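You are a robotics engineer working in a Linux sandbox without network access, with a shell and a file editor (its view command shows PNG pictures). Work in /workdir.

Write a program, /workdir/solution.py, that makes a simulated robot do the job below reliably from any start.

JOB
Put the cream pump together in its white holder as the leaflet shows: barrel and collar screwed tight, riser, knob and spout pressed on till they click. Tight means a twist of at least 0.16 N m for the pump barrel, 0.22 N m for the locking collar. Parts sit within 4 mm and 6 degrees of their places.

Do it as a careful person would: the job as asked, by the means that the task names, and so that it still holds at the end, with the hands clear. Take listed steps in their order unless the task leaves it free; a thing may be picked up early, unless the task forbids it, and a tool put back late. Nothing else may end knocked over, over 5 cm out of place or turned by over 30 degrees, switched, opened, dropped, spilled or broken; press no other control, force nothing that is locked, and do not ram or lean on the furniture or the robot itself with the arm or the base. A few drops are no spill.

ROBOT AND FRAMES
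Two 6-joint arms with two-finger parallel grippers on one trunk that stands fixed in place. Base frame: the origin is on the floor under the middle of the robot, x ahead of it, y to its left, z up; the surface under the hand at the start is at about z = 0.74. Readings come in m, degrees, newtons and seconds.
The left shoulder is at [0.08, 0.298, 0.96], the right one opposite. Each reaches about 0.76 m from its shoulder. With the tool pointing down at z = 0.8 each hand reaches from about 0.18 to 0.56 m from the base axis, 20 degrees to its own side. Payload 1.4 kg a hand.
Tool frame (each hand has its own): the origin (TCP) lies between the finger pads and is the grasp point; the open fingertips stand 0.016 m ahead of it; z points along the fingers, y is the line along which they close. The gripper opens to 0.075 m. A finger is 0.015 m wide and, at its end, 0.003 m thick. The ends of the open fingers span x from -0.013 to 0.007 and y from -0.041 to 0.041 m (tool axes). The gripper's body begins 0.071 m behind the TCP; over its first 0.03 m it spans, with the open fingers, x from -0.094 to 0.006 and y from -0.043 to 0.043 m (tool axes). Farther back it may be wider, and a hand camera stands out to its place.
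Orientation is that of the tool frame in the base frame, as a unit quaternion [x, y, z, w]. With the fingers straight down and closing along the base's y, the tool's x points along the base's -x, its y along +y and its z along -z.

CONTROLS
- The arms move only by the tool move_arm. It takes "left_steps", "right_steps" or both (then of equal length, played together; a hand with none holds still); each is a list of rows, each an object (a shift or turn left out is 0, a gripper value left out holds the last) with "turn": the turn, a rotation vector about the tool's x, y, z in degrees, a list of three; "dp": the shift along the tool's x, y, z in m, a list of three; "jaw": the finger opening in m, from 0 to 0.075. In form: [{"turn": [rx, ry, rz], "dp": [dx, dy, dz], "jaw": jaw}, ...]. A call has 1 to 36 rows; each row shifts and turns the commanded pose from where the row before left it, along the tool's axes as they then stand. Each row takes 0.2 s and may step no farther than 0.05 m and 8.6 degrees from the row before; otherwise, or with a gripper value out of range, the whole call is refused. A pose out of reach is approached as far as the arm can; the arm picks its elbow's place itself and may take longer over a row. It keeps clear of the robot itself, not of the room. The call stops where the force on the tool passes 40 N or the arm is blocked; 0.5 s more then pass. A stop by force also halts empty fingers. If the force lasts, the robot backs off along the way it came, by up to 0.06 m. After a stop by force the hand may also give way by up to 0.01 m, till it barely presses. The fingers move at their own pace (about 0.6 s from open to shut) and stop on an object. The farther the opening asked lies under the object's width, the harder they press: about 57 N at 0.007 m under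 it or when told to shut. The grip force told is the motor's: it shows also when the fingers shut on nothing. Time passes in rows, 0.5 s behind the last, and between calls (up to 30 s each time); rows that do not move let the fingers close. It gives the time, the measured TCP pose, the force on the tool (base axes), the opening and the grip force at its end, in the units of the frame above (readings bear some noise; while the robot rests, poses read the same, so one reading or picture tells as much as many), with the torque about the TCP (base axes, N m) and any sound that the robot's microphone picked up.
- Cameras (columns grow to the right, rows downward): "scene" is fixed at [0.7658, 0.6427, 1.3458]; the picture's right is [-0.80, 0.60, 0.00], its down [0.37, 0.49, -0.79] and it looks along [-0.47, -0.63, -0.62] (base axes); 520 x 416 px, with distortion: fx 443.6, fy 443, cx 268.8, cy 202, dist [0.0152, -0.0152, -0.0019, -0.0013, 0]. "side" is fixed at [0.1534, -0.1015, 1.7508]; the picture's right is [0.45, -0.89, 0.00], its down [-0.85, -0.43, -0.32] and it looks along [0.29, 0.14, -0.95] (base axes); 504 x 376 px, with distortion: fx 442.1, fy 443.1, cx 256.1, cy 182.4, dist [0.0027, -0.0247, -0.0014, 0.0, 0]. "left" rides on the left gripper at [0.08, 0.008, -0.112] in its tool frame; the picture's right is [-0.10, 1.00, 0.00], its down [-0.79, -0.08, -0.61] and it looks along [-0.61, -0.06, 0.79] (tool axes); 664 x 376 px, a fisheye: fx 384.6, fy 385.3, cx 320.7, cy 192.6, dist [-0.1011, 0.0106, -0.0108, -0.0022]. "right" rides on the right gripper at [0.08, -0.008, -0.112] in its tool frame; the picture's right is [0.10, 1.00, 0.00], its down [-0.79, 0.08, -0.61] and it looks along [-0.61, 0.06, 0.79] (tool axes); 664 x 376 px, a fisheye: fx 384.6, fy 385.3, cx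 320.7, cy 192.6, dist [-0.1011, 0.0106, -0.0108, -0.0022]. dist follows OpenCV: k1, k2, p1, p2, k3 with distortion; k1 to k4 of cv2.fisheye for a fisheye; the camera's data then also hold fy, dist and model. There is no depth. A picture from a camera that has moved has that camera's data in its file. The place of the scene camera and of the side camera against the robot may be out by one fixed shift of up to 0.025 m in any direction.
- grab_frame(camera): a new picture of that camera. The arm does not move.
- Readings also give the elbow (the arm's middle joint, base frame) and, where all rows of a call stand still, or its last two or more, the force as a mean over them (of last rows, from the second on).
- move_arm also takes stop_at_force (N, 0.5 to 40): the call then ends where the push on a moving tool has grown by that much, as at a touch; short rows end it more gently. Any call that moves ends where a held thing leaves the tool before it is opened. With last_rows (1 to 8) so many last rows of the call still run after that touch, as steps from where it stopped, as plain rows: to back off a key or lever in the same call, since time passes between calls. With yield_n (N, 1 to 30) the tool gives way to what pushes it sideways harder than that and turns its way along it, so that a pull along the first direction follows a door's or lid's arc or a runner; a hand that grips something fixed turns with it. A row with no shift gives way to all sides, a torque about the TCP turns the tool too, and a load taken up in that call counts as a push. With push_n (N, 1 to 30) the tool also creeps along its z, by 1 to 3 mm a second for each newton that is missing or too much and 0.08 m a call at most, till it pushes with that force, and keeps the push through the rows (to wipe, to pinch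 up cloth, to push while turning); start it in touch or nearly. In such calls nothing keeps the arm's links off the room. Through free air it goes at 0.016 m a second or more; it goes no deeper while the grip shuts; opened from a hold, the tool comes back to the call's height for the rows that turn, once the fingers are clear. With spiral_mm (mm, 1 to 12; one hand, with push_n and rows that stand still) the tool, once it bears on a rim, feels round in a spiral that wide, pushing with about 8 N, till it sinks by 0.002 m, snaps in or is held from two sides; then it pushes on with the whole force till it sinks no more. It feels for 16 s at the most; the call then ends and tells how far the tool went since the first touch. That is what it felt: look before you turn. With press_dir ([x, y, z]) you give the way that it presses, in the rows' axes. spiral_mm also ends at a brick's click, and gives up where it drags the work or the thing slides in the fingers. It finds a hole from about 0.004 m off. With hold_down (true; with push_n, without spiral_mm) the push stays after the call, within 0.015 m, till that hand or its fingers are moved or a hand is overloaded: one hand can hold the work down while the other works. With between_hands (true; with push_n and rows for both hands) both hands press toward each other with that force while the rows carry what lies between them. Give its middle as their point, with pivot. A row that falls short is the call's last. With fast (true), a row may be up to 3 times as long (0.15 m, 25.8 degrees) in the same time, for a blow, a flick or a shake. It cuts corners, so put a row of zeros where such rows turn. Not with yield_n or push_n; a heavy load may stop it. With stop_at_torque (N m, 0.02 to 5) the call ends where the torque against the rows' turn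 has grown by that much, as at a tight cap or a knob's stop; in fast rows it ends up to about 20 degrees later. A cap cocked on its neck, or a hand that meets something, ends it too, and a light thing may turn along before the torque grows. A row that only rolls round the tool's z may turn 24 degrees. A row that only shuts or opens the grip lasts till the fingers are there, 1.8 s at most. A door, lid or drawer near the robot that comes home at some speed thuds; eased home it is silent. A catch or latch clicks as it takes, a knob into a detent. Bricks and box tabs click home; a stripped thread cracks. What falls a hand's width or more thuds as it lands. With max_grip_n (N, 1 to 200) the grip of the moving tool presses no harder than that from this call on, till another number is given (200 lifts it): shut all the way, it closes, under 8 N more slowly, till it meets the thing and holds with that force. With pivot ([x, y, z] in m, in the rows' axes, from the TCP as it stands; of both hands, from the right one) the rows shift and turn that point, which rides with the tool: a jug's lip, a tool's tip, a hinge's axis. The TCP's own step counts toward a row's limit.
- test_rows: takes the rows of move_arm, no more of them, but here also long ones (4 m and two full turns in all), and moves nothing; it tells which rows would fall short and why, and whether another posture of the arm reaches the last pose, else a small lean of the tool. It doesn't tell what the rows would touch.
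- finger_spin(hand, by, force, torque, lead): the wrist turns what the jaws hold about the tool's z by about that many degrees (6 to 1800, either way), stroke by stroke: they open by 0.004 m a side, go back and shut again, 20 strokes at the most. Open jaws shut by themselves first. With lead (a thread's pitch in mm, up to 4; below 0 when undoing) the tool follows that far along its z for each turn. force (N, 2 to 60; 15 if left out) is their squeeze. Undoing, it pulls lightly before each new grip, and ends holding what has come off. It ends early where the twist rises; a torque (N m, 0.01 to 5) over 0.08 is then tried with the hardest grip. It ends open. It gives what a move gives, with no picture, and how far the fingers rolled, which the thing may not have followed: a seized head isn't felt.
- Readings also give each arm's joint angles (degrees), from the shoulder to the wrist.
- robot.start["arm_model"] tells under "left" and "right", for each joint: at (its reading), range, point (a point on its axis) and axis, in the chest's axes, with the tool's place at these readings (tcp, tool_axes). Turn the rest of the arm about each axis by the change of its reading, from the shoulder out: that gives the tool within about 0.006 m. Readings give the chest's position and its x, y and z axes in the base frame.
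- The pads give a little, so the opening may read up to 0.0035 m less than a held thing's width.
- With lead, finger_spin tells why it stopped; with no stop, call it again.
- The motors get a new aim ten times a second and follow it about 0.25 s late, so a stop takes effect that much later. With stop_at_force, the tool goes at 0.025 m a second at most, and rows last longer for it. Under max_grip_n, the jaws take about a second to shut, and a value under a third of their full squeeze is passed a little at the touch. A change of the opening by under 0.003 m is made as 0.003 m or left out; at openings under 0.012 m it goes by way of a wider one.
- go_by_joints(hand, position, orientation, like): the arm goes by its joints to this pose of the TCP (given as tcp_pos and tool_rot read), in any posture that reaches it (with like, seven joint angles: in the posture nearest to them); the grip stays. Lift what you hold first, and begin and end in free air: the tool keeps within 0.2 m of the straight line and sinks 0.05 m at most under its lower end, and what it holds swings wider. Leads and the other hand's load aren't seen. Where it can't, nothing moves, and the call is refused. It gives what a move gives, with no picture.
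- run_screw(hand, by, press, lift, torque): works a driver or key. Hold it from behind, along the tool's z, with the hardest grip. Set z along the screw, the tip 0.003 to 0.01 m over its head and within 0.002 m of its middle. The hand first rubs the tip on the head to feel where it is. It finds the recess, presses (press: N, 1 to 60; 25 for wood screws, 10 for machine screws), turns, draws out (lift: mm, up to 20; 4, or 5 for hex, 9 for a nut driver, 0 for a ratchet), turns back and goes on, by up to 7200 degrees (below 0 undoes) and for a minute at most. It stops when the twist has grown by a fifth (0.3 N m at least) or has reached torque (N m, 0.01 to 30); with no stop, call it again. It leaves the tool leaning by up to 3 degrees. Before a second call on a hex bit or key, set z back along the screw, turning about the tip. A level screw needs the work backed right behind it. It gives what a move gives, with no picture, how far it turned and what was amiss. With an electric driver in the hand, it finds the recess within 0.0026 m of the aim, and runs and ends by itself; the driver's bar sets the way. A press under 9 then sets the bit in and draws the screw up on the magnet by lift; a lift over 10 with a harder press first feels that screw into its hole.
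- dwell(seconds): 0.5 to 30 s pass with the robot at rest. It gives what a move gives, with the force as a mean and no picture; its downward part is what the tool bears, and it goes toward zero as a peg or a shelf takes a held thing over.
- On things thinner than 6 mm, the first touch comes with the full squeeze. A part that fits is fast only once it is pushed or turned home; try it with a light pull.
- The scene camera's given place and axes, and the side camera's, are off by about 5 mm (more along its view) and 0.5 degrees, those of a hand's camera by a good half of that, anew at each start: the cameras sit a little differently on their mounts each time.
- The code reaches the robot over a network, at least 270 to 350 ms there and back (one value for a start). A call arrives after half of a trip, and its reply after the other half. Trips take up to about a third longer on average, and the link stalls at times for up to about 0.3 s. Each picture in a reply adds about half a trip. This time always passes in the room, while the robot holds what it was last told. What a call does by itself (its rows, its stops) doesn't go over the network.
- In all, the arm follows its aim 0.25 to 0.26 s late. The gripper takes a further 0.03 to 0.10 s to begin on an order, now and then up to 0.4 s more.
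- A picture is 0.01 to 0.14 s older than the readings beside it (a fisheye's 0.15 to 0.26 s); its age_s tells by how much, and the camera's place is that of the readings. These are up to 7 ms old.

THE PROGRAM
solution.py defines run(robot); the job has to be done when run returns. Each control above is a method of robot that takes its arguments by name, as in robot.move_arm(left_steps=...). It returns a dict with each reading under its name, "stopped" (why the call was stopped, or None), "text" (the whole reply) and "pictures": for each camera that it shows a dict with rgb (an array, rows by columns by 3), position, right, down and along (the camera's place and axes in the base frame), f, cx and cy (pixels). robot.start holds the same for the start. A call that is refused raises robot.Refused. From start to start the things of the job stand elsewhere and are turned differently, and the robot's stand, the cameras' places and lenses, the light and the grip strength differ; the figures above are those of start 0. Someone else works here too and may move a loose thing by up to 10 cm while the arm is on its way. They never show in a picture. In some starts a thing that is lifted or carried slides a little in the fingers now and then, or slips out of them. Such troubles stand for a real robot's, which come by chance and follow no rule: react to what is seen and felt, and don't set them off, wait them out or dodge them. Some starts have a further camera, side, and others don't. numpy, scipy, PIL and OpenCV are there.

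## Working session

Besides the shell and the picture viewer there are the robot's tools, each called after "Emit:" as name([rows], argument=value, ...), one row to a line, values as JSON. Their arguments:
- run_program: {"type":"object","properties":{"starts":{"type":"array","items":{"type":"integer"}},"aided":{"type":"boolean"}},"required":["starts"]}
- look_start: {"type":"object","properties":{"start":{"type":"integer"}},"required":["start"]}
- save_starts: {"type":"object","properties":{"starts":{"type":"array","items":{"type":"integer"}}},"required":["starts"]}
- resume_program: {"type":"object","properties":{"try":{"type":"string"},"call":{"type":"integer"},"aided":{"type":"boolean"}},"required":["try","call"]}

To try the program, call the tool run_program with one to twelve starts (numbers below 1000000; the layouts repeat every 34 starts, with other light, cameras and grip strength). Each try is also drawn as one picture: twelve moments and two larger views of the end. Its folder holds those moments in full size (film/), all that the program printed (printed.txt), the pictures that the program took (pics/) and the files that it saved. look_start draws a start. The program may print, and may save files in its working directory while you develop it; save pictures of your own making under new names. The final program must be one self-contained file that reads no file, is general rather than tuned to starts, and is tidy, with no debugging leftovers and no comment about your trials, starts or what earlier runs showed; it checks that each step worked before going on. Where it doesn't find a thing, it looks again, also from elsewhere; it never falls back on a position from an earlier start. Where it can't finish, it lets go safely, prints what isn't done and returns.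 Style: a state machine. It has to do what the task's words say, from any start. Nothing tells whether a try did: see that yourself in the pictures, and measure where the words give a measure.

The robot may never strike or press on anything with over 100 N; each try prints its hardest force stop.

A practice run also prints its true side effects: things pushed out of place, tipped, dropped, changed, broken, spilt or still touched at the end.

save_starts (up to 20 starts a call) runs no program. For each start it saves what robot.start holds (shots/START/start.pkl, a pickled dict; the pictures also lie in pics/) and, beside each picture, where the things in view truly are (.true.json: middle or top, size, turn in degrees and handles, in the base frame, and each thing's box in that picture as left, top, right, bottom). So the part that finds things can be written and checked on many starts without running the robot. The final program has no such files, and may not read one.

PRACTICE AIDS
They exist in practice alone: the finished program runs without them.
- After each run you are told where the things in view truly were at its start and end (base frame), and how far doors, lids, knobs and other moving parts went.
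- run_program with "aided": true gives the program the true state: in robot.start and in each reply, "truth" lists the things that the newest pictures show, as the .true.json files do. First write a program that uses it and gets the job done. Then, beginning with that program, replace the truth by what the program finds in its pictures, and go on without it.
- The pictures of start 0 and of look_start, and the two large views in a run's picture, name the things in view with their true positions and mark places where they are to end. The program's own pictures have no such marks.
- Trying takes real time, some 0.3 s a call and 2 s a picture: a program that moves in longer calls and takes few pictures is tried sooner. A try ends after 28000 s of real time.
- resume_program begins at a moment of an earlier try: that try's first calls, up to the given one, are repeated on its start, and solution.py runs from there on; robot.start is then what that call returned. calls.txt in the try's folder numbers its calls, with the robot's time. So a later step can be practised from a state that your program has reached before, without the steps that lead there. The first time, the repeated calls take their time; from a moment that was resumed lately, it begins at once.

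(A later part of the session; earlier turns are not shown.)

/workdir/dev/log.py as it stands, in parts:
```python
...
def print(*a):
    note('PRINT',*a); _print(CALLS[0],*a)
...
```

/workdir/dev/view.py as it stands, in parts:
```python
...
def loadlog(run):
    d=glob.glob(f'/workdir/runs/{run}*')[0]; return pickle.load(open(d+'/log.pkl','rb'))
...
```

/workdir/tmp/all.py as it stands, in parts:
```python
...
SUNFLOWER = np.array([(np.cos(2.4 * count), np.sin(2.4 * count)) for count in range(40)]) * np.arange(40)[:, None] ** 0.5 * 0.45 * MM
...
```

View /workdir/tmp/a.png

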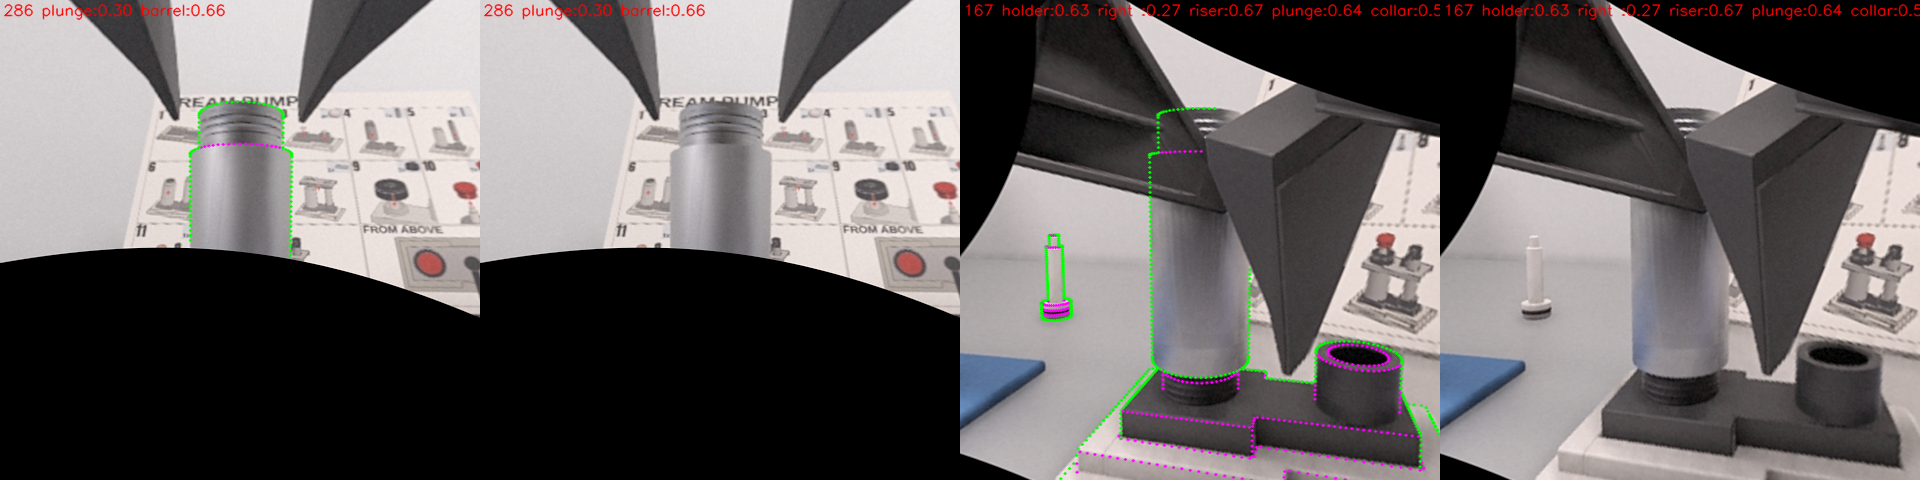

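```bash
cd /workdir && awk '$1>=315 && $1<=520' runs/031_start4/notes.txt | cut -c1-200 | grep -v "look" | head -60; echo; awk '$1>=465 && $1<=500' runs/031_start4/notes.txt | cut -c1-200 | grep look; echo ; awk '$1>=1184 && $1<=1345' runs/031_start4/notes.txt | cut -c1-200 | grep -v "^[0-9]*      [a-z]* *[a-z]* \["
```

```text
315   < measure True [0.  0.6 0.  0.  0.8 1.9] strain [ 0.8 -0.4 -0.5] F [ 1.  1. -3.] gap 32.0
315 == advance riser t=538 cpu=85
315 PRINT The riser is in place.
315 == plan spring t=538 cpu=85
315   plan spring [505. -85. 767.] t0 y-156 | right cost 1.0 at [ 0.  0. 45.] tilt 20>20 seat
315 == fetch spring t=538 cpu=85
325   < grip strain [-0.1 -0.2  0.3] F [ 7.  2. -1.] gap 22.5 off [ 0.   0.1  0.2 -0.9 -0.   0.9]
327 == insert spring t=553 cpu=86
330   < watch left True
347   < offer None [ 0.  -0.3 -0.   0.1 -0.3 94.9] strain [-0.   0.1 -0.1] F [-3. -3. -2.] gap 22.3
349   > peck [-0.1 -0.5  0.   1.3  0.1 87.6] strain [-0.5 -0.9  3.8] F [3. 2. 8.] gap 22.3
389   < peck False [ 0.1 -0.1 -0.   1.8  1.8 87.8] strain [ 2.8 -2.2  3.6] F [4. 3. 8.] gap 22.3
389   < lower False [ 0.1 -0.1 -0.   1.8  1.8 87.8] strain [ 2.8 -2.2  3.6] F [4. 3. 8.] gap 22.3
393   < watch left True
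406   < offer None [-0.3  0.1  0.  -0.3 -0.3 95.2] strain [0.1 0.  0.1] F [-0.  1. -1.] gap 22.3
416   < lower True [-0.4  0.6  0.  -2.5  0.1 61.8] strain [1.3 1.  2.7] F [-4. -4.  0.] gap 22.3
416 == fasten spring t=688 cpu=92
416 == check spring t=688 cpu=92
419   < measure True [0. 0. 0. 0. 0. 0.] strain [0.  0.  0.1] F [-1. -1. -2.] gap 33.5
419 == advance spring t=692 cpu=92
419 PRINT The spring is in place.
419 == plan plunger t=692 cpu=92
419   plan plunger [468.  -4. 778.] t0 y-126 | left cost 1.2 at [ 0.  0. 53.] tilt 20>20 seat
419 == fetch plunger t=692 cpu=92
427   < grip strain [-0.   0.6 -0.6] F [ 2. -2.  1.] gap 12.8 off [ 0.1  0.  -0.1 -0.1  0.4  0. ]
429 == insert plunger t=708 cpu=94
432   < watch right True
452   < offer None [ 0.   0.1 -0.  -0.5 -0.3 40.2] strain [ 0.1  0.2 -0. ] F [-0. -0.  1.] gap 12.8
459   < lower True [ 0.2  0.1 -0.  -1.   0.6 -0.1] strain [ 0.3 -0.1  2.9] F [ 2. -3. 10.] gap 12.8
459 == fasten plunger t=746 cpu=97
459 == check plunger t=746 cpu=97
465   < measure True [-0.4 -0.  -0.   0.2 -0.9  1.5] strain [-0.3 -0.2 -0.4] F [ 1.  0. -2.] gap 23.8
465 == advance plunger t=756 cpu=98
465 PRINT The plunger is in place.
465 == plan cover t=756 cpu=98
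465   plan cover [ 239. -271.  754.] t6 y-33 | right cost 3.5 at [30.  0.  8.] tilt 15>20 seat
465 == fetch cover t=756 cpu=98
475   < grip strain [-1.   0.8 -0.1] F [-3. -0.  1.] gap 55.6 off [ 0.  -0.3 -0.   0.9  0.  -0. ]
477 == insert cover t=770 cpu=99
481   < watch left True
503   < offer None [ 0.  -0.   0.1  0.  -0.1 59.1] strain [-0.   0.   0.1] F [-5. -1. -2.] gap 55.6
509   > peck [-0.2  0.8  0.2 -1.8 -0.4 32.3] strain [-0.2  1.6  5.6] F [-2. -3.  9.] gap 55.6

465     look l plunger 0.45/41 plunger [385. -18. 874.] t1 y-151
467     look r cover 0.76/132 cover [ 239. -271.  754.] t8 y-33
469     look r cover 0.73/146 cover [ 239. -271.  753.] t8 y-33
471     look r cover 0.73/157 cover [ 239. -271.  753.] t8 y-33
477     look r cover 0.68/145 [  0.8 160.   -1.2  23.7   0.2  28.6]
480     look r cover 0.65/140 [  0.4 159.   -0.7  24.7   0.2  28.4]
482     look r body 0.41/4 cover 0.68/143 [ -1.1  -2.5  -0.2  -2.4  -0.2 168. ]
483     look l body 0.63/28 cover 0.83/85 [ -4.8  -2.1  -2.9  -4.    7.6 164. ]
487     look r body 0.32/0 cover 0.67/137 [  1.4   0.1   2.   -2.5  -5.3 154.9]
488     look l body 0.61/28 cover 0.69/101 [  3.    0.5   2.1  -2.3  -5.2 155.4]
494     look r body 0.48/1 cover 0.66/142 [ -0.2   0.   -0.1  -1.1  -0.9 153.6]
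495     look l body 0.60/29 cover 0.67/95 [ -0.    0.   -0.1  -1.1  -0.9 153.4]
499     look r body 0.59/1 cover 0.67/143 [ -0.2   0.    0.1  -1.6  -0.5 154.4]
500     look l body 0.61/29 cover 0.66/94 [ -0.1   0.1   0.1  -1.8  -0.5 154.5]

1184     look r knob 0.66/35 knob [385. -19. 911.] t2 y134
1184   < measure True [-0.9 -1.  -0.  -0.4 -0.2 -1. ] strain [2.2 1.3 0.6] F [-1.  1. -2.] gap 45.5
1184 == advance knob t=1897 cpu=140
1184 PRINT The knob is in place.
1184 == plan spout t=1897 cpu=140
1184   plan spout [ 398. -378.  779.] t2 y-90 | right cost 1.3 at [ 0.  0. 17.] tilt 2>0 seat
1184 == fetch spout t=1897 cpu=141
1186     look r spout 0.69/56 spout [ 397. -378.  779.] t2 y-90
1188     look r spout 0.68/74 spout [ 397. -378.  779.] t2 y-90
1190     look r spout 0.66/82 spout [ 397. -378.  779.] t1 y-90
1191   < grip strain [-0.7  0.6 -0.7] F [-4.  0.  2.] gap 23.8 off [ 0.6 -0.   0.2  0.   0.9  0.3]
1193     look r spout 0.63/76 [-125.1  126.4   -3.2   -1.5    0.1   20.8]
1193 == insert spout t=1914 cpu=142
1195     look r spout 0.56/77 [ 125.3 -127.3   -3.1   -0.3   -0.1   21. ]
1196   < watch left True
1197     look r riser 0.47/13 spout 0.56/77 [ -5.9  -0.6   0.3  -0.3  -1.2 141.5]
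1198     look l riser 0.57/33 spout 0.60/38 [ -1.7  -0.5   0.3  -0.5   1.1 142.5]
1204     look r riser 0.49/9 spout 0.48/72 [ -9.7   1.6   1.8  -1.3  -6.3 125.4]
1205     look l riser 0.55/32 spout 0.40/40 [ -9.7   1.6   1.8  -1.3  -6.2 125.3]
1209     look r riser 0.23/13 spout 0.37/71 [ -0.2  -0.    0.   -0.6  -3.7 125.3]
1210     look l riser 0.57/29 spout 0.21/26 [ -0.2  -0.    0.   -0.6  -3.8 125.3]
1216     look r riser 0.31/16 spout 0.34/71 [ -0.4  -0.    0.2   0.4  -3.4 124.8]
1217     look l riser 0.58/29 spout 0.23/26 [ -0.4  -0.    0.2   0.4  -3.4 124.7]
1218   < offer None [-0.  -0.   0.1  0.1 -0.5 16.9] strain [-0.1  0.2  0.1] F [-6. -0.  2.] gap 23.8
1219   > peck [-0.2  0.1  0.1 -0.4 -0.7 15.7] strain [0.3 0.4 4.8] F [ 2.  3. 15.] gap 23.8
1220   < peck True [ 1.5 -0.5  0.1  2.5  5.8 13.4] strain [-1.  -5.6  0.8] F [4. 2. 8.] gap 23.8
1221   > peck [ 1.3 -0.1 -0.   2.4  5.8 11.9] strain [-1.  -5.7  4.6] F [ 1.  1. 16.] gap 23.8
1240   < peck True [ 1.3  0.4 -0.3  1.1  5.3 10. ] strain [ 1.7 -6.   1.4] F [ 4.  1. 12.] gap 23.8
1241   > peck [ 1.2  0.7 -0.3  0.8  5.4  9.2] strain [ 2.  -6.1  5.3] F [ 2.  0. 17.] gap 23.8
1281   < peck False [ 1.1  1.1 -0.2  2.6  7.4  8.8] strain [ 1.6 -8.6  2.9] F [ 2.  0. 14.] gap 23.8
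1281   < lower False [ 1.1  1.1 -0.2  2.6  7.4  8.8] strain [ 1.6 -8.6  2.9] F [ 2.  0. 14.] gap 23.8
1284     look r spout 0.34/76 [ 119.4 -126.6   -7.1    1.3    0.2   19.4]
1284   < watch left False
1285     look r riser 0.62/28 spout 0.43/76 [-10.9   4.    1.    7.2  10.4 131.7]
1285 PRINT Setback: out of the right arm's reach.
1285 == recover spout t=2067 cpu=147
1298     look r spout 0.13/70 spout [ 397. -387.  806.] t23 y-87
1298     NOT SEEN
1298 == survey spout t=2088 cpu=147
1336 == plan spout t=2186 cpu=158
1336   plan spout [ 402. -392.  762.] t0 y-55 | right cost 1.3 at [ 0.  0. 17.] tilt 10>10 seat
1336 == fetch spout t=2186 cpu=158
1338     look r spout 0.24/59 spout [ 402. -392.  762.] t0 y-55
1338     NOT SEEN
1339   < watch right True
1340     look r spout 0.25/56 spout [ 402. -392.  762.] t0 y-55
1340     NOT SEEN
1340 PRINT Setback: the spout is not where it was.
1340 == recover spout t=2204 cpu=160
1340 == survey spout t=2204 cpu=160
```

```bash
cd /workdir/dev && python view.py 031_start4 1195,1197,1198,1204,1205,1209,1210,1217 spout 0.13
```

```text
(no output)
```

View /workdir/tmp/a.png

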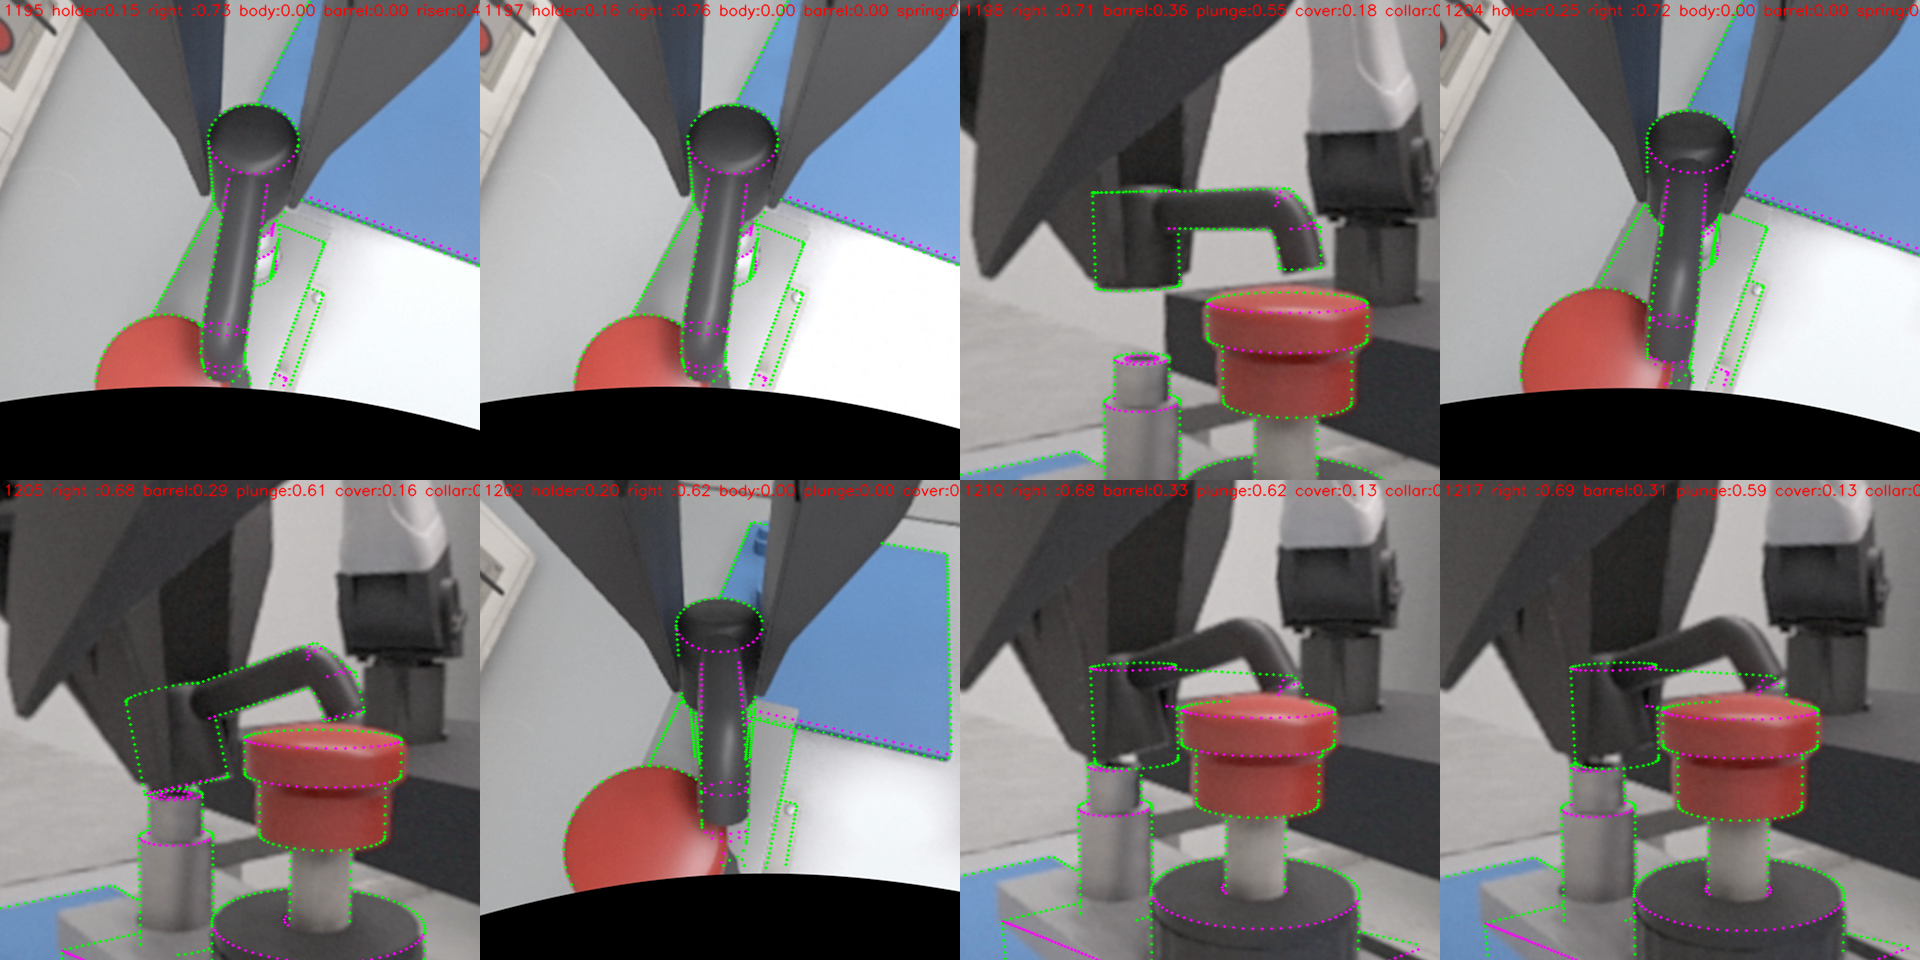

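```bash
cd /workdir && awk '$1>=500 && $1<=1184' runs/031_start4/notes.txt | cut -c1-170 | grep -E "peck|lower|offer|measure|PRINT|plan |screw|press" ; for s in 0 3; do grep -E "peck|feel|lower|measure|PRINT|press" runs/031_start$s/notes.txt | cut -c1-150 | grep -v "no way"; done
```

```text
503   < offer None [ 0.  -0.   0.1  0.  -0.1 59.1] strain [-0.   0.   0.1] F [-5. -1. -2.] gap 55.6
509   > peck [-0.2  0.8  0.2 -1.8 -0.4 32.3] strain [-0.2  1.6  5.6] F [-2. -3.  9.] gap 55.6
549   < peck False [-0.3  0.6 -0.2  4.1 -2.7 33. ] strain [-1.  -2.3  3.8] F [0. 0. 4.] gap 55.6
549   < lower False [-0.3  0.6 -0.2  4.1 -2.7 33. ] strain [-1.  -2.3  3.8] F [0. 0. 4.] gap 55.6
580   < offer None [ 0.   0.2  0.1 -1.3  0.1 60.3] strain [0.1 0.5 0.5] F [-4. -1. -1.] gap 55.6
587   > peck [-0.4  0.8  0.1 -3.2 -0.3 31.8] strain [-0.3  2.3  5.7] F [-1. -2. 10.] gap 55.6
627   < peck False [-0.   0.9 -0.1 -3.7  1.2 32.1] strain [2.8 5.6 3.6] F [ 2. -5. 11.] gap 55.6
627   < lower False [-0.   0.9 -0.1 -3.7  1.2 32.1] strain [2.8 5.6 3.6] F [ 2. -5. 11.] gap 55.6
648   < offer None [ 0.2  0.3  0.2 -0.  -0.4 59.4] strain [-0.2 -0.1  0.1] F [-3.  0. -2.] gap 55.6
654   > peck [-0.2  0.8  0.2 -1.4 -0.7 32.8] strain [-0.7  1.1  4. ] F [-4. -2.  6.] gap 55.6
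694   < peck False [-0.4  0.2 -0.2  4.4  0.6 32.5] strain [ 2.4 -2.5  3. ] F [1. 0. 4.] gap 55.6
694   < lower False [-0.4  0.2 -0.2  4.4  0.6 32.5] strain [ 2.4 -2.5  3. ] F [1. 0. 4.] gap 55.6
697 PRINT Setback: the cover does not go in.
752 == plan cover t=1241 cpu=122
752   plan cover [ 233. -265.  754.] t5 y-33 | right cost 3.5 at [30.  0.  8.] tilt 15>20 seat
781   < offer None [ 0.1 -0.1 -0.1  0.1  0.5 58.9] strain [ 0.2 -0.  -0. ] F [ 1. -1. -2.] gap 55.6
788   > peck [ 0.   0.5  0.1 -1.  -1.4 32.9] strain [-1.9  1.   5.2] F [-6. -5.  8.] gap 55.6
828   < peck False [-0.3  0.5  0.2  3.7 -4.9 33.9] strain [-2.9 -1.7  4.2] F [3. 1. 4.] gap 55.6
828   < lower False [-0.3  0.5  0.2  3.7 -4.9 33.9] strain [-2.9 -1.7  4.2] F [3. 1. 4.] gap 55.6
852   < offer None [-0.   0.  -0.  -0.3  0.1 59.3] strain [0.  0.1 0.1] F [-2.  0. -2.] gap 55.6
859   > peck [-0.2  0.6 -0.1 -1.2  0.5 33.1] strain [0.2 0.9 5.7] F [ 2. -2.  9.] gap 55.6
895   < peck True [ 0.1  0.2  0.3  1.6 -0.5 31.2] strain [-2.3 -3.5  1.5] F [2. 1. 0.] gap 55.6
904   < lower True [0.  0.7 0.3 0.2 0.6 2.7] strain [-1.3 -2.2  3.8] F [ 2. -0.  4.] gap 55.6
910   < measure True [ 1.3 10.3  0.1 -1.  -0.6  0.4] strain [-0.4  1.4  0.7] F [ 0.  1. -2.] gap 66.8
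910 PRINT The cover is in place.
910 == plan collar t=1494 cpu=131
910   plan collar [ 498. -196.  749.] t1 y71 | right cost 4.3 at [ 0.  0. 12.] tilt 19>20 seat
945   < offer None [ 0.   0.1 -0.   0.6  0.2 56.3] strain [-0.3 -0.1 -0.1] F [2. 0. 1.] gap 47.3
956   < lower True [ 0.3 -0.2  0.   0.8  0.6  9.2] strain [-0.9 -0.2  3.2] F [3. 2. 7.] gap 47.3
1106   < screw None [-0.8  0.9 -0.  -0.2 -0.4  4.3] strain [-0.6 -0.8  4.3] F [ 2.  0. 10.] gap 47.7
1110   < measure True [-1.8  0.8  0.   0.1 -0.3  0.7] strain [ 1.1 -0.3 -1.1] F [ 1.  1. -2.] gap 58.7
1110 PRINT The collar is in place.
1110 == plan knob t=1788 cpu=135
1110   plan knob [ 204. -380.  751.] t0 y5 | right cost 3.4 at [ 0.  0. 18.] tilt 30>30 seat
1145   < offer None [-0.1  0.2  0.  -0.3  0.3 13.7] strain [-0.1 -0.2  0.1] F [1. 1. 3.] gap 34.7
1147   > peck [-0.3  1.2  0.  -2.8 -0.4  7.9] strain [ 1.6 -1.5  4.8] F [1. 3. 5.] gap 34.7
1159   < peck True [ 0.3  0.7  0.  -1.   1.3  5.4] strain [ 0.9 -0.7  0.8] F [ 1.  4. -1.] gap 34.7
1161   < lower True [ 0.1  0.6  0.  -0.1  1.3  1. ] strain [ 0.1 -0.1  2.5] F [1. 1. 1.] gap 34.7
1178   < press None [ 0.2  0.1  0.   0.3  1.1 -5.8] strain [ 13.7 -11.5  23.4] F [-1.  1. 16.] gap 34.6
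1184   < measure True [-0.9 -1.  -0.  -0.4 -0.2 -1. ] strain [2.2 1.3 0.6] F [-1.  1. -2.] gap 45.5
1184 PRINT The knob is in place.
1184 == plan spout t=1897 cpu=140
1184   plan spout [ 398. -378.  779.] t2 y-90 | right cost 1.3 at [ 0.  0. 17.] tilt 2>0 seat
65   > feel [-0.   0.1  0.3 -1.8  0.3  4.7] strain [0.5 1.7 4.1] F [-1. -1.  1.] gap 31.5
67   < feel True [-0.1  0.2  0.2 -2.1  0.8  1.7] strain [-0.  0.  0.] F [ 6. -4. -1.] gap 31.5
68   < lower True [-0.   0.1  0.3 -2.7  1.1 -0.8] strain [0.4 0.7 2.4] F [-4.  4. -1.] gap 31.5
72   < measure True [-1.1  0.  -0.2 -0.6 -0.5  0.2] strain [ 0.4 -0.4  0.3] F [ 3. -2. -1.] gap 42.6
72 PRINT The body is in place.
92   < lower True [ 0.1 -0.2 -0.   0.1 -0.5 14. ] strain [-0.1 -0.4  0.9] F [ 0. -0.  1.] gap 12.0
94   < measure True [0. 0. 0. 0. 0. 0.] strain [-0.  -0.1 -0.3] F [-1.  0. -2.] gap 23.0
94 PRINT The first ball is in place.
125   < lower True [ 0.   0.1 -0.   0.2  0.  33.8] strain [ 0.  -0.2  3.5] F [ 4. -2.  1.] gap 12.0
128   < measure True [0. 0. 0. 0. 0. 0.] strain [-0.  -0.4 -0.2] F [-1.  0. -2.] gap 23.0
128 PRINT The second ball is in place.
159   < lower True [-0.   0.2  0.  -1.   0.8  8.4] strain [1.4 0.5 2.4] F [0. 0. 1.] gap 39.6
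258   < measure True [-0.1  0.7 -0.  -1.2 -0.3  1.8] strain [ 0.1 -0.2 -0.7] F [ 0.  0. -2.] gap 50.4
258 PRINT The barrel is in place.
290   > peck [-0.3 -0.1 -0.   0.  -0.3 13.8] strain [-0.2 -0.5  5. ] F [ 4.  3. 11.] gap 20.7
291   < peck True [ 0.  -0.2 -0.   0.9  0.9 10.8] strain [-0.6 -0.9  0.4] F [-6. -3. -0.] gap 20.7
294   < lower True [ 0.1 -0.3  0.   0.3  0.4  0.8] strain [-0.  -0.1  2.5] F [-5. -3.  4.] gap 20.7
299   < press None [ 0.1  0.1 -0.   0.1  0.4 -2. ] strain [1.4 0.9 6.4] F [-2. -2. 11.] gap 20.7
305   < measure True [ 0.2 -0.2 -0.   0.1  0.4  1.2] strain [0.9 0.2 0. ] F [-2. -1. -2.] gap 31.5
305 PRINT The riser is in place.
337   < lower True [-0.2  0.1  0.   0.6 -0.  59.5] strain [ 0.2 -0.1  1.8] F [ 4. -1.  7.] gap 23.0
339   < measure True [0. 0. 0. 0. 0. 0.] strain [ 0.2 -0.2 -0.5] F [-1.  0. -2.] gap 33.8
339 PRINT The spring is in place.
361   > peck [ 0.5 -0.   0.   1.5  1.3 35. ] strain [ 0.5 -2.   4.1] F [0. 0. 1.] gap 12.9
366   < peck True [ 0.   0.2  0.  -0.3  0.7 33.1] strain [ 0.6 -1.   1.5] F [-0.  0.  1.] gap 12.9
375   < lower True [ 0.   0.1  0.  -0.5  1.5 -0.2] strain [ 1.  -1.2  2.8] F [ 6. -4.  4.] gap 12.9
381   < measure True [ 0.1  0.3  0.  -0.4  0.   1. ] strain [ 0.5 -1.   0.1] F [ 1.  1. -2.] gap 23.7
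381 PRINT The plunger is in place.
422   > peck [-0.1 -0.   0.  -0.1 -0.2 30.5] strain [-0.4  0.   3.6] F [-3. -2.  0.] gap 55.4
423   < peck True [-0.  -0.   0.  -0.7 -0.7 28.4] strain [-0.7  0.7  1.4] F [ 9.  4. -0.] gap 55.4
426   > peck [ 0.1  0.3  0.  -1.4 -0.5 18.2] strain [-0.7  1.3  4.2] F [9. 4. 2.] gap 55.4
440   < peck True [-0.   0.2  0.1 -0.3 -0.9 15.4] strain [-0.6  1.8  0.8] F [-0. -0. -2.] gap 55.4
445   < lower True [-0.   0.4 -0.   0.4  0.1  1.6] strain [0.2 1.1 3.9] F [-0. -0.  2.] gap 55.4
451   < measure True [-1.3 10.1  0.2 -2.7  0.8  1.1] strain [1.4 0.6 0.5] F [-1. -0. -3.] gap 66.5
451 PRINT The cover is in place.
740 PRINT Not done: collar, knob, spout
61   > move_arm stopped in row 1 (left hand): the force on the tool passed its limit at 40 N (the readings are from after the stop); the commanded pos
105   < lower True [-0.5  0.4 -0.2  0.4 -0.3  0. ] strain [-0.3 -1.2  3. ] F [-5.  3.  3.] gap 31.3
109   < measure True [-0.7  0.9 -0.1 -0.2 -0.2  0.2] strain [ 0.6 -0.2  0.1] F [-2.  1. -3.] gap 42.4
109 PRINT The body is in place.
129   < lower True [ 0.1 -0.1 -0.  -0.9  0.4 13.5] strain [ 0.7 -0.6  0.6] F [ 2. -1.  1.] gap 11.9
131   < measure True [0. 0. 0. 0. 0. 0.] strain [-0.2  0.1 -0.9] F [-0. -0. -2.] gap 23.0
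131 PRINT The first ball is in place.
156   < lower True [-0.1  0.   0.  -0.2 -0.6 31.9] strain [0.5 0.2 2. ] F [ 1. -1.  1.] gap 11.9
159   < measure True [0. 0. 0. 0. 0. 0.] strain [ 0.3 -0.6  0.4] F [-3.  2. -1.] gap 23.0
159 PRINT The second ball is in place.
222   < lower True [ 0.2 -0.1 -0.   0.5  1.   9.3] strain [-0.7  0.1  3.3] F [ 4. -2.  6.] gap 39.2
321   < measure True [-0.3 -0.5  0.   0.5  0.1  1.4] strain [-0.2 -0.1 -0.3] F [ 3. -1. -2.] gap 51.3
321 PRINT The barrel is in place.
366   < lower True [ 0.1  0.4 -0.  -0.1 -0.   1.6] strain [0.4 0.1 2.6] F [0. 2. 3.] gap 20.5
374   < press None [-0.2  0.1 -0.  -0.4 -0.8 -2.1] strain [ 5.8  4.3 11.9] F [-2. -1. 13.] gap 20.5
380   < measure True [-0.  -0.3 -0.   0.5  0.   0.9] strain [0.3 0.7 0.5] F [-0. -0. -4.] gap 31.6
380 PRINT The riser is in place.
415   < lower True [ 1.1 -0.2  0.   1.   1.5 63.7] strain [ 0.5 -1.5  4.2] F [ 1. -0.  8.] gap 22.1
418   < measure True [0. 0. 0. 0. 0. 0.] strain [ 0.2 -0.2 -0.2] F [ 0. -1. -4.] gap 33.2
418 PRINT The spring is in place.
454   < lower True [-0.1 -0.4 -0.   1.2  1.4 -0.6] strain [0.7 0.8 2.5] F [ 5. -2.  7.] gap 13.0
460   < measure True [-0.1 -0.6 -0.   0.7 -0.3 -0.6] strain [ 0.6  0.3 -0. ] F [-0. -0. -3.] gap 24.0
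460 PRINT The plunger is in place.
517   > peck [-0.1 -1.   0.   2.1  0.4 31.4] strain [ 0.3 -1.8  5.1] F [ 2. -1.  6.] gap 55.6
522   < peck True [-0.5 -0.6  0.1  0.2 -1.8 27.7] strain [-1.5 -0.9 -0.3] F [ 4. -1. -2.] gap 55.6
529   < lower True [ 0.2 -0.7  0.2  0.9  0.6  1.7] strain [ 0.4 -1.8  4.7] F [ 6. -2.  8.] gap 55.6
535   < measure True [-0.1 10.   0.3 -2.   0.7  0.9] strain [ 0.9 -0.2  0.5] F [ 1. -1. -2.] gap 66.4
535 PRINT The cover is in place.
824 PRINT Not done: collar, knob, spout
```

```bash
cd /workdir/dev && python view.py 031_start4 499,500,499p,500p cover 0.16
```

```text
(no output)
```

View /workdir/tmp/a.png

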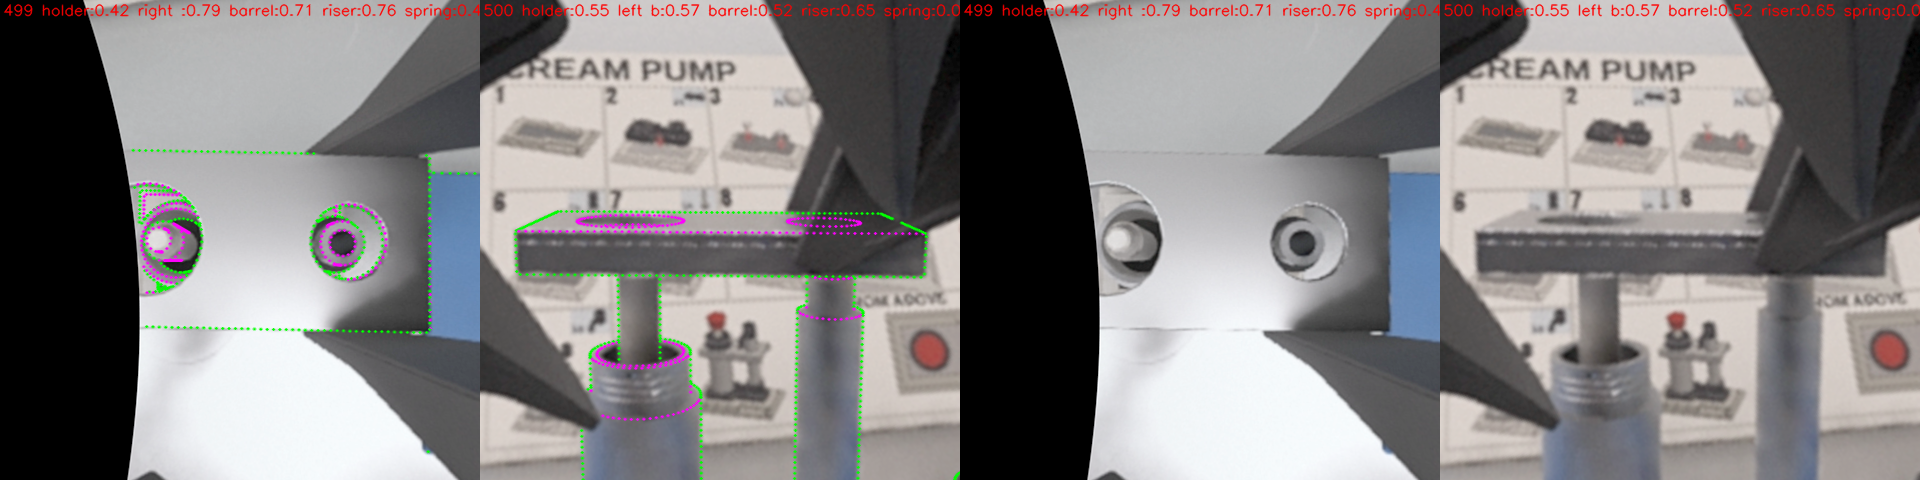

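```bash
cd /workdir && ls runs/031_start4/pics | head -5; cat > dev/pk.py <<'EOF'
from view import *
L=loadlog('031_start4'); C={e[1]:e for e in L if e[0]=='call'}
for a in (509,859):
  p0=np.array(C[a-6][4]['right_tcp_pos'])
  print([ (np.array(C[i][4]['right_tcp_pos'])-p0).__mul__(1e3).round(1).tolist() for i in range(a-5,a+1)])
  for k in range(0,40,2):
    r=C[a+1+k][4]; print(k,(SUNFLOWER[k]*1e3).round(1),((np.array(r['right_tcp_pos'])-p0)*1e3).round(1),np.round(r['right_force']),end=' |' if k%4==0 else '\n')
print(C[510][3])
EOF
cd dev && python pk.py
```

```text
000_left.json
000_left.png
000_right.json
000_right.png
000_scene.json
[[0.3, 0.0, -6.5], [0.0, -0.5, -11.9], [0.7, 0.0, -17.4], [-0.6, 0.8, -22.5], [0.5, 0.7, -26.6], [-0.2, 1.6, -27.0]]
0 [0. 0.] [  0.4   2.3 -26.5] [ 2. -0.  6.] |2 [ 0.1 -0.6] [ -0.8   1.5 -26.4] [ 3. -1.  5.]
4 [-0.9 -0.2] [  0.6   1.4 -26.5] [-2. -2.  4.] |6 [-0.3  1.1] [  1.5   1.5 -26.4] [1. 0. 3.]
8 [1.2 0.4] [  0.8  -0.5 -26.6] [-2. -1.  3.] |10 [ 0.6 -1.3] [ -1.8   0.7 -26.4] [4. 1. 4.]
12 [-1.3 -0.8] [ -1.    1.7 -26.4] [ 4. -0.  5.] |14 [-1.   1.4] [  1.4   1.2 -26.7] [-3. -2.  3.]
16 [1.4 1.2] [  0.7  -1.3 -26.6] [-1. -1.  2.] |18 [ 1.4 -1.3] [ -2.6  -1.3 -26.3] [3. 0. 4.]
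20 [-1.3 -1.5] [ -2.3  -0.1 -26.5] [ 3. -0.  5.] |22 [-1.7  1.2] [  0.3   0.4 -26.7] [ 2. -1.  4.]
24 [1.1 1.9] [  2.3  -2.1 -26.9] [-1.  1.  2.] |26 [ 2.1 -1. ] [ -1.6  -3.5 -26.5] [1. 1. 3.]
28 [-0.8 -2.2] [ -3.2  -0.8 -26.8] [ 1. -1.  4.] |30 [-2.4  0.6] [  0.1  -0.2 -26.6] [ 1. -2.  4.]
32 [0.4 2.5] [  1.9  -2.3 -26.8] [1. 0. 2.] |34 [ 2.6 -0.2] [ -0.6  -4.1 -26.6] [ 2. -1.  3.]
36 [ 0.  -2.7] [ -3.8  -2.3 -26.7] [ 0. -1.  4.] |38 [-2.8 -0.3] [ -1.    0.2 -26.6] [-0. -1.  3.]
[[1.0, 0.0, -4.3], [0.8, 0.5, -7.5], [0.9, 0.8, -12.2], [0.3, 0.3, -16.6], [1.2, 0.6, -20.8], [0.8, 1.0, -21.1]]
0 [0. 0.] [  0.9   1.1 -21.1] [-3. -2.  4.] |2 [ 0.1 -0.6] [ -0.4   1.3 -20.8] [ 3. -2.  8.]
4 [-0.9 -0.2] [  0.5   1.2 -20.9] [ 1. -2.  6.] |6 [-0.3  1.1] [  1.9   0.8 -20.7] [ 3. -0.  6.]
8 [1.2 0.4] [  1.3  -0.8 -20.9] [-3. -2.  4.] |10 [ 0.6 -1.3] [ -1.    0.  -20.7] [2. 0. 5.]
12 [-1.3 -0.8] [ -1.    1.1 -21.1] [ 2. -0.  6.] |14 [-1.   1.4] [  0.9   0.1 -20.6] [ 3. -0.  5.]
16 [1.4 1.2] [  0.8  -2.4 -22.6] [-2. -1.  1.] |18 [ 1.4 -1.3] [ -1.8  -1.2 -20.7] [3. 0. 6.]
20 [-1.3 -1.5] [ -1.9  -0.2 -20.8] [ 2. -1.  5.] |22 [-1.7  1.2] [  1.   -0.8 -22.6] [-1. -1.  2.]
24 [1.1 1.9] [  1.6  -3.5 -22.4] [-1.  0.  0.] |26 [ 2.1 -1. ] [ -1.9  -2.5 -20.8] [ 2. -1.  6.]
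28 [-0.8 -2.2] [ -2.6  -1.5 -20.7] [ 2. -1.  5.] |30 [-2.4  0.6] [  0.8  -0.6 -21.9] [-0. -1.  1.]
32 [0.4 2.5] [  1.6  -2.7 -21.8] [-1. -0. -0.] |34 [ 2.6 -0.2] [ -1.2  -4.8 -20.9] [-1. -0.  3.]
36 [ 0.  -2.7] [  0.5  -1.3 -26. ] [ 0. -1.  2.] |38 [-2.8 -0.3] [  0.9  -1.4 -31.8] [ 0. -0.  2.]
{'right_steps': [{'turn': [-0.05542145674944276, 0.03497337860195773, 0.026323413081327934], 'dp': [0.003815142613782907, 0.0005411380702886048, -0.0075110749005031785]}, {'turn': [2.1397200492069703e-16, -6.454751479473112e-16, 1.5009604791772592e-16], 'dp': [0.0, 0.0, 0.0]}, {'turn': [2.1397200492069703e-16, -6.454751479473112e-16, 1.5009604791772592e-16], 'dp': [-0.001093092126409012, -0.00015990347075250932, 0.002242672620607844]}, {'turn': [2.1397200492069703e-16, -6.454751479473112e-16, 1.5009604791772592e-16], 'dp': [-0.0008744737011271986, -0.00012792277660200746, 0.0017941380964860976]}, {'turn': [2.1397200492069703e-16, -6.454751479473112e-16, 1.5009604791772592e-16], 'dp': [-0.0006558552758453851, -9.59420824515056e-05, 0.0013456035723646842]}]}
```

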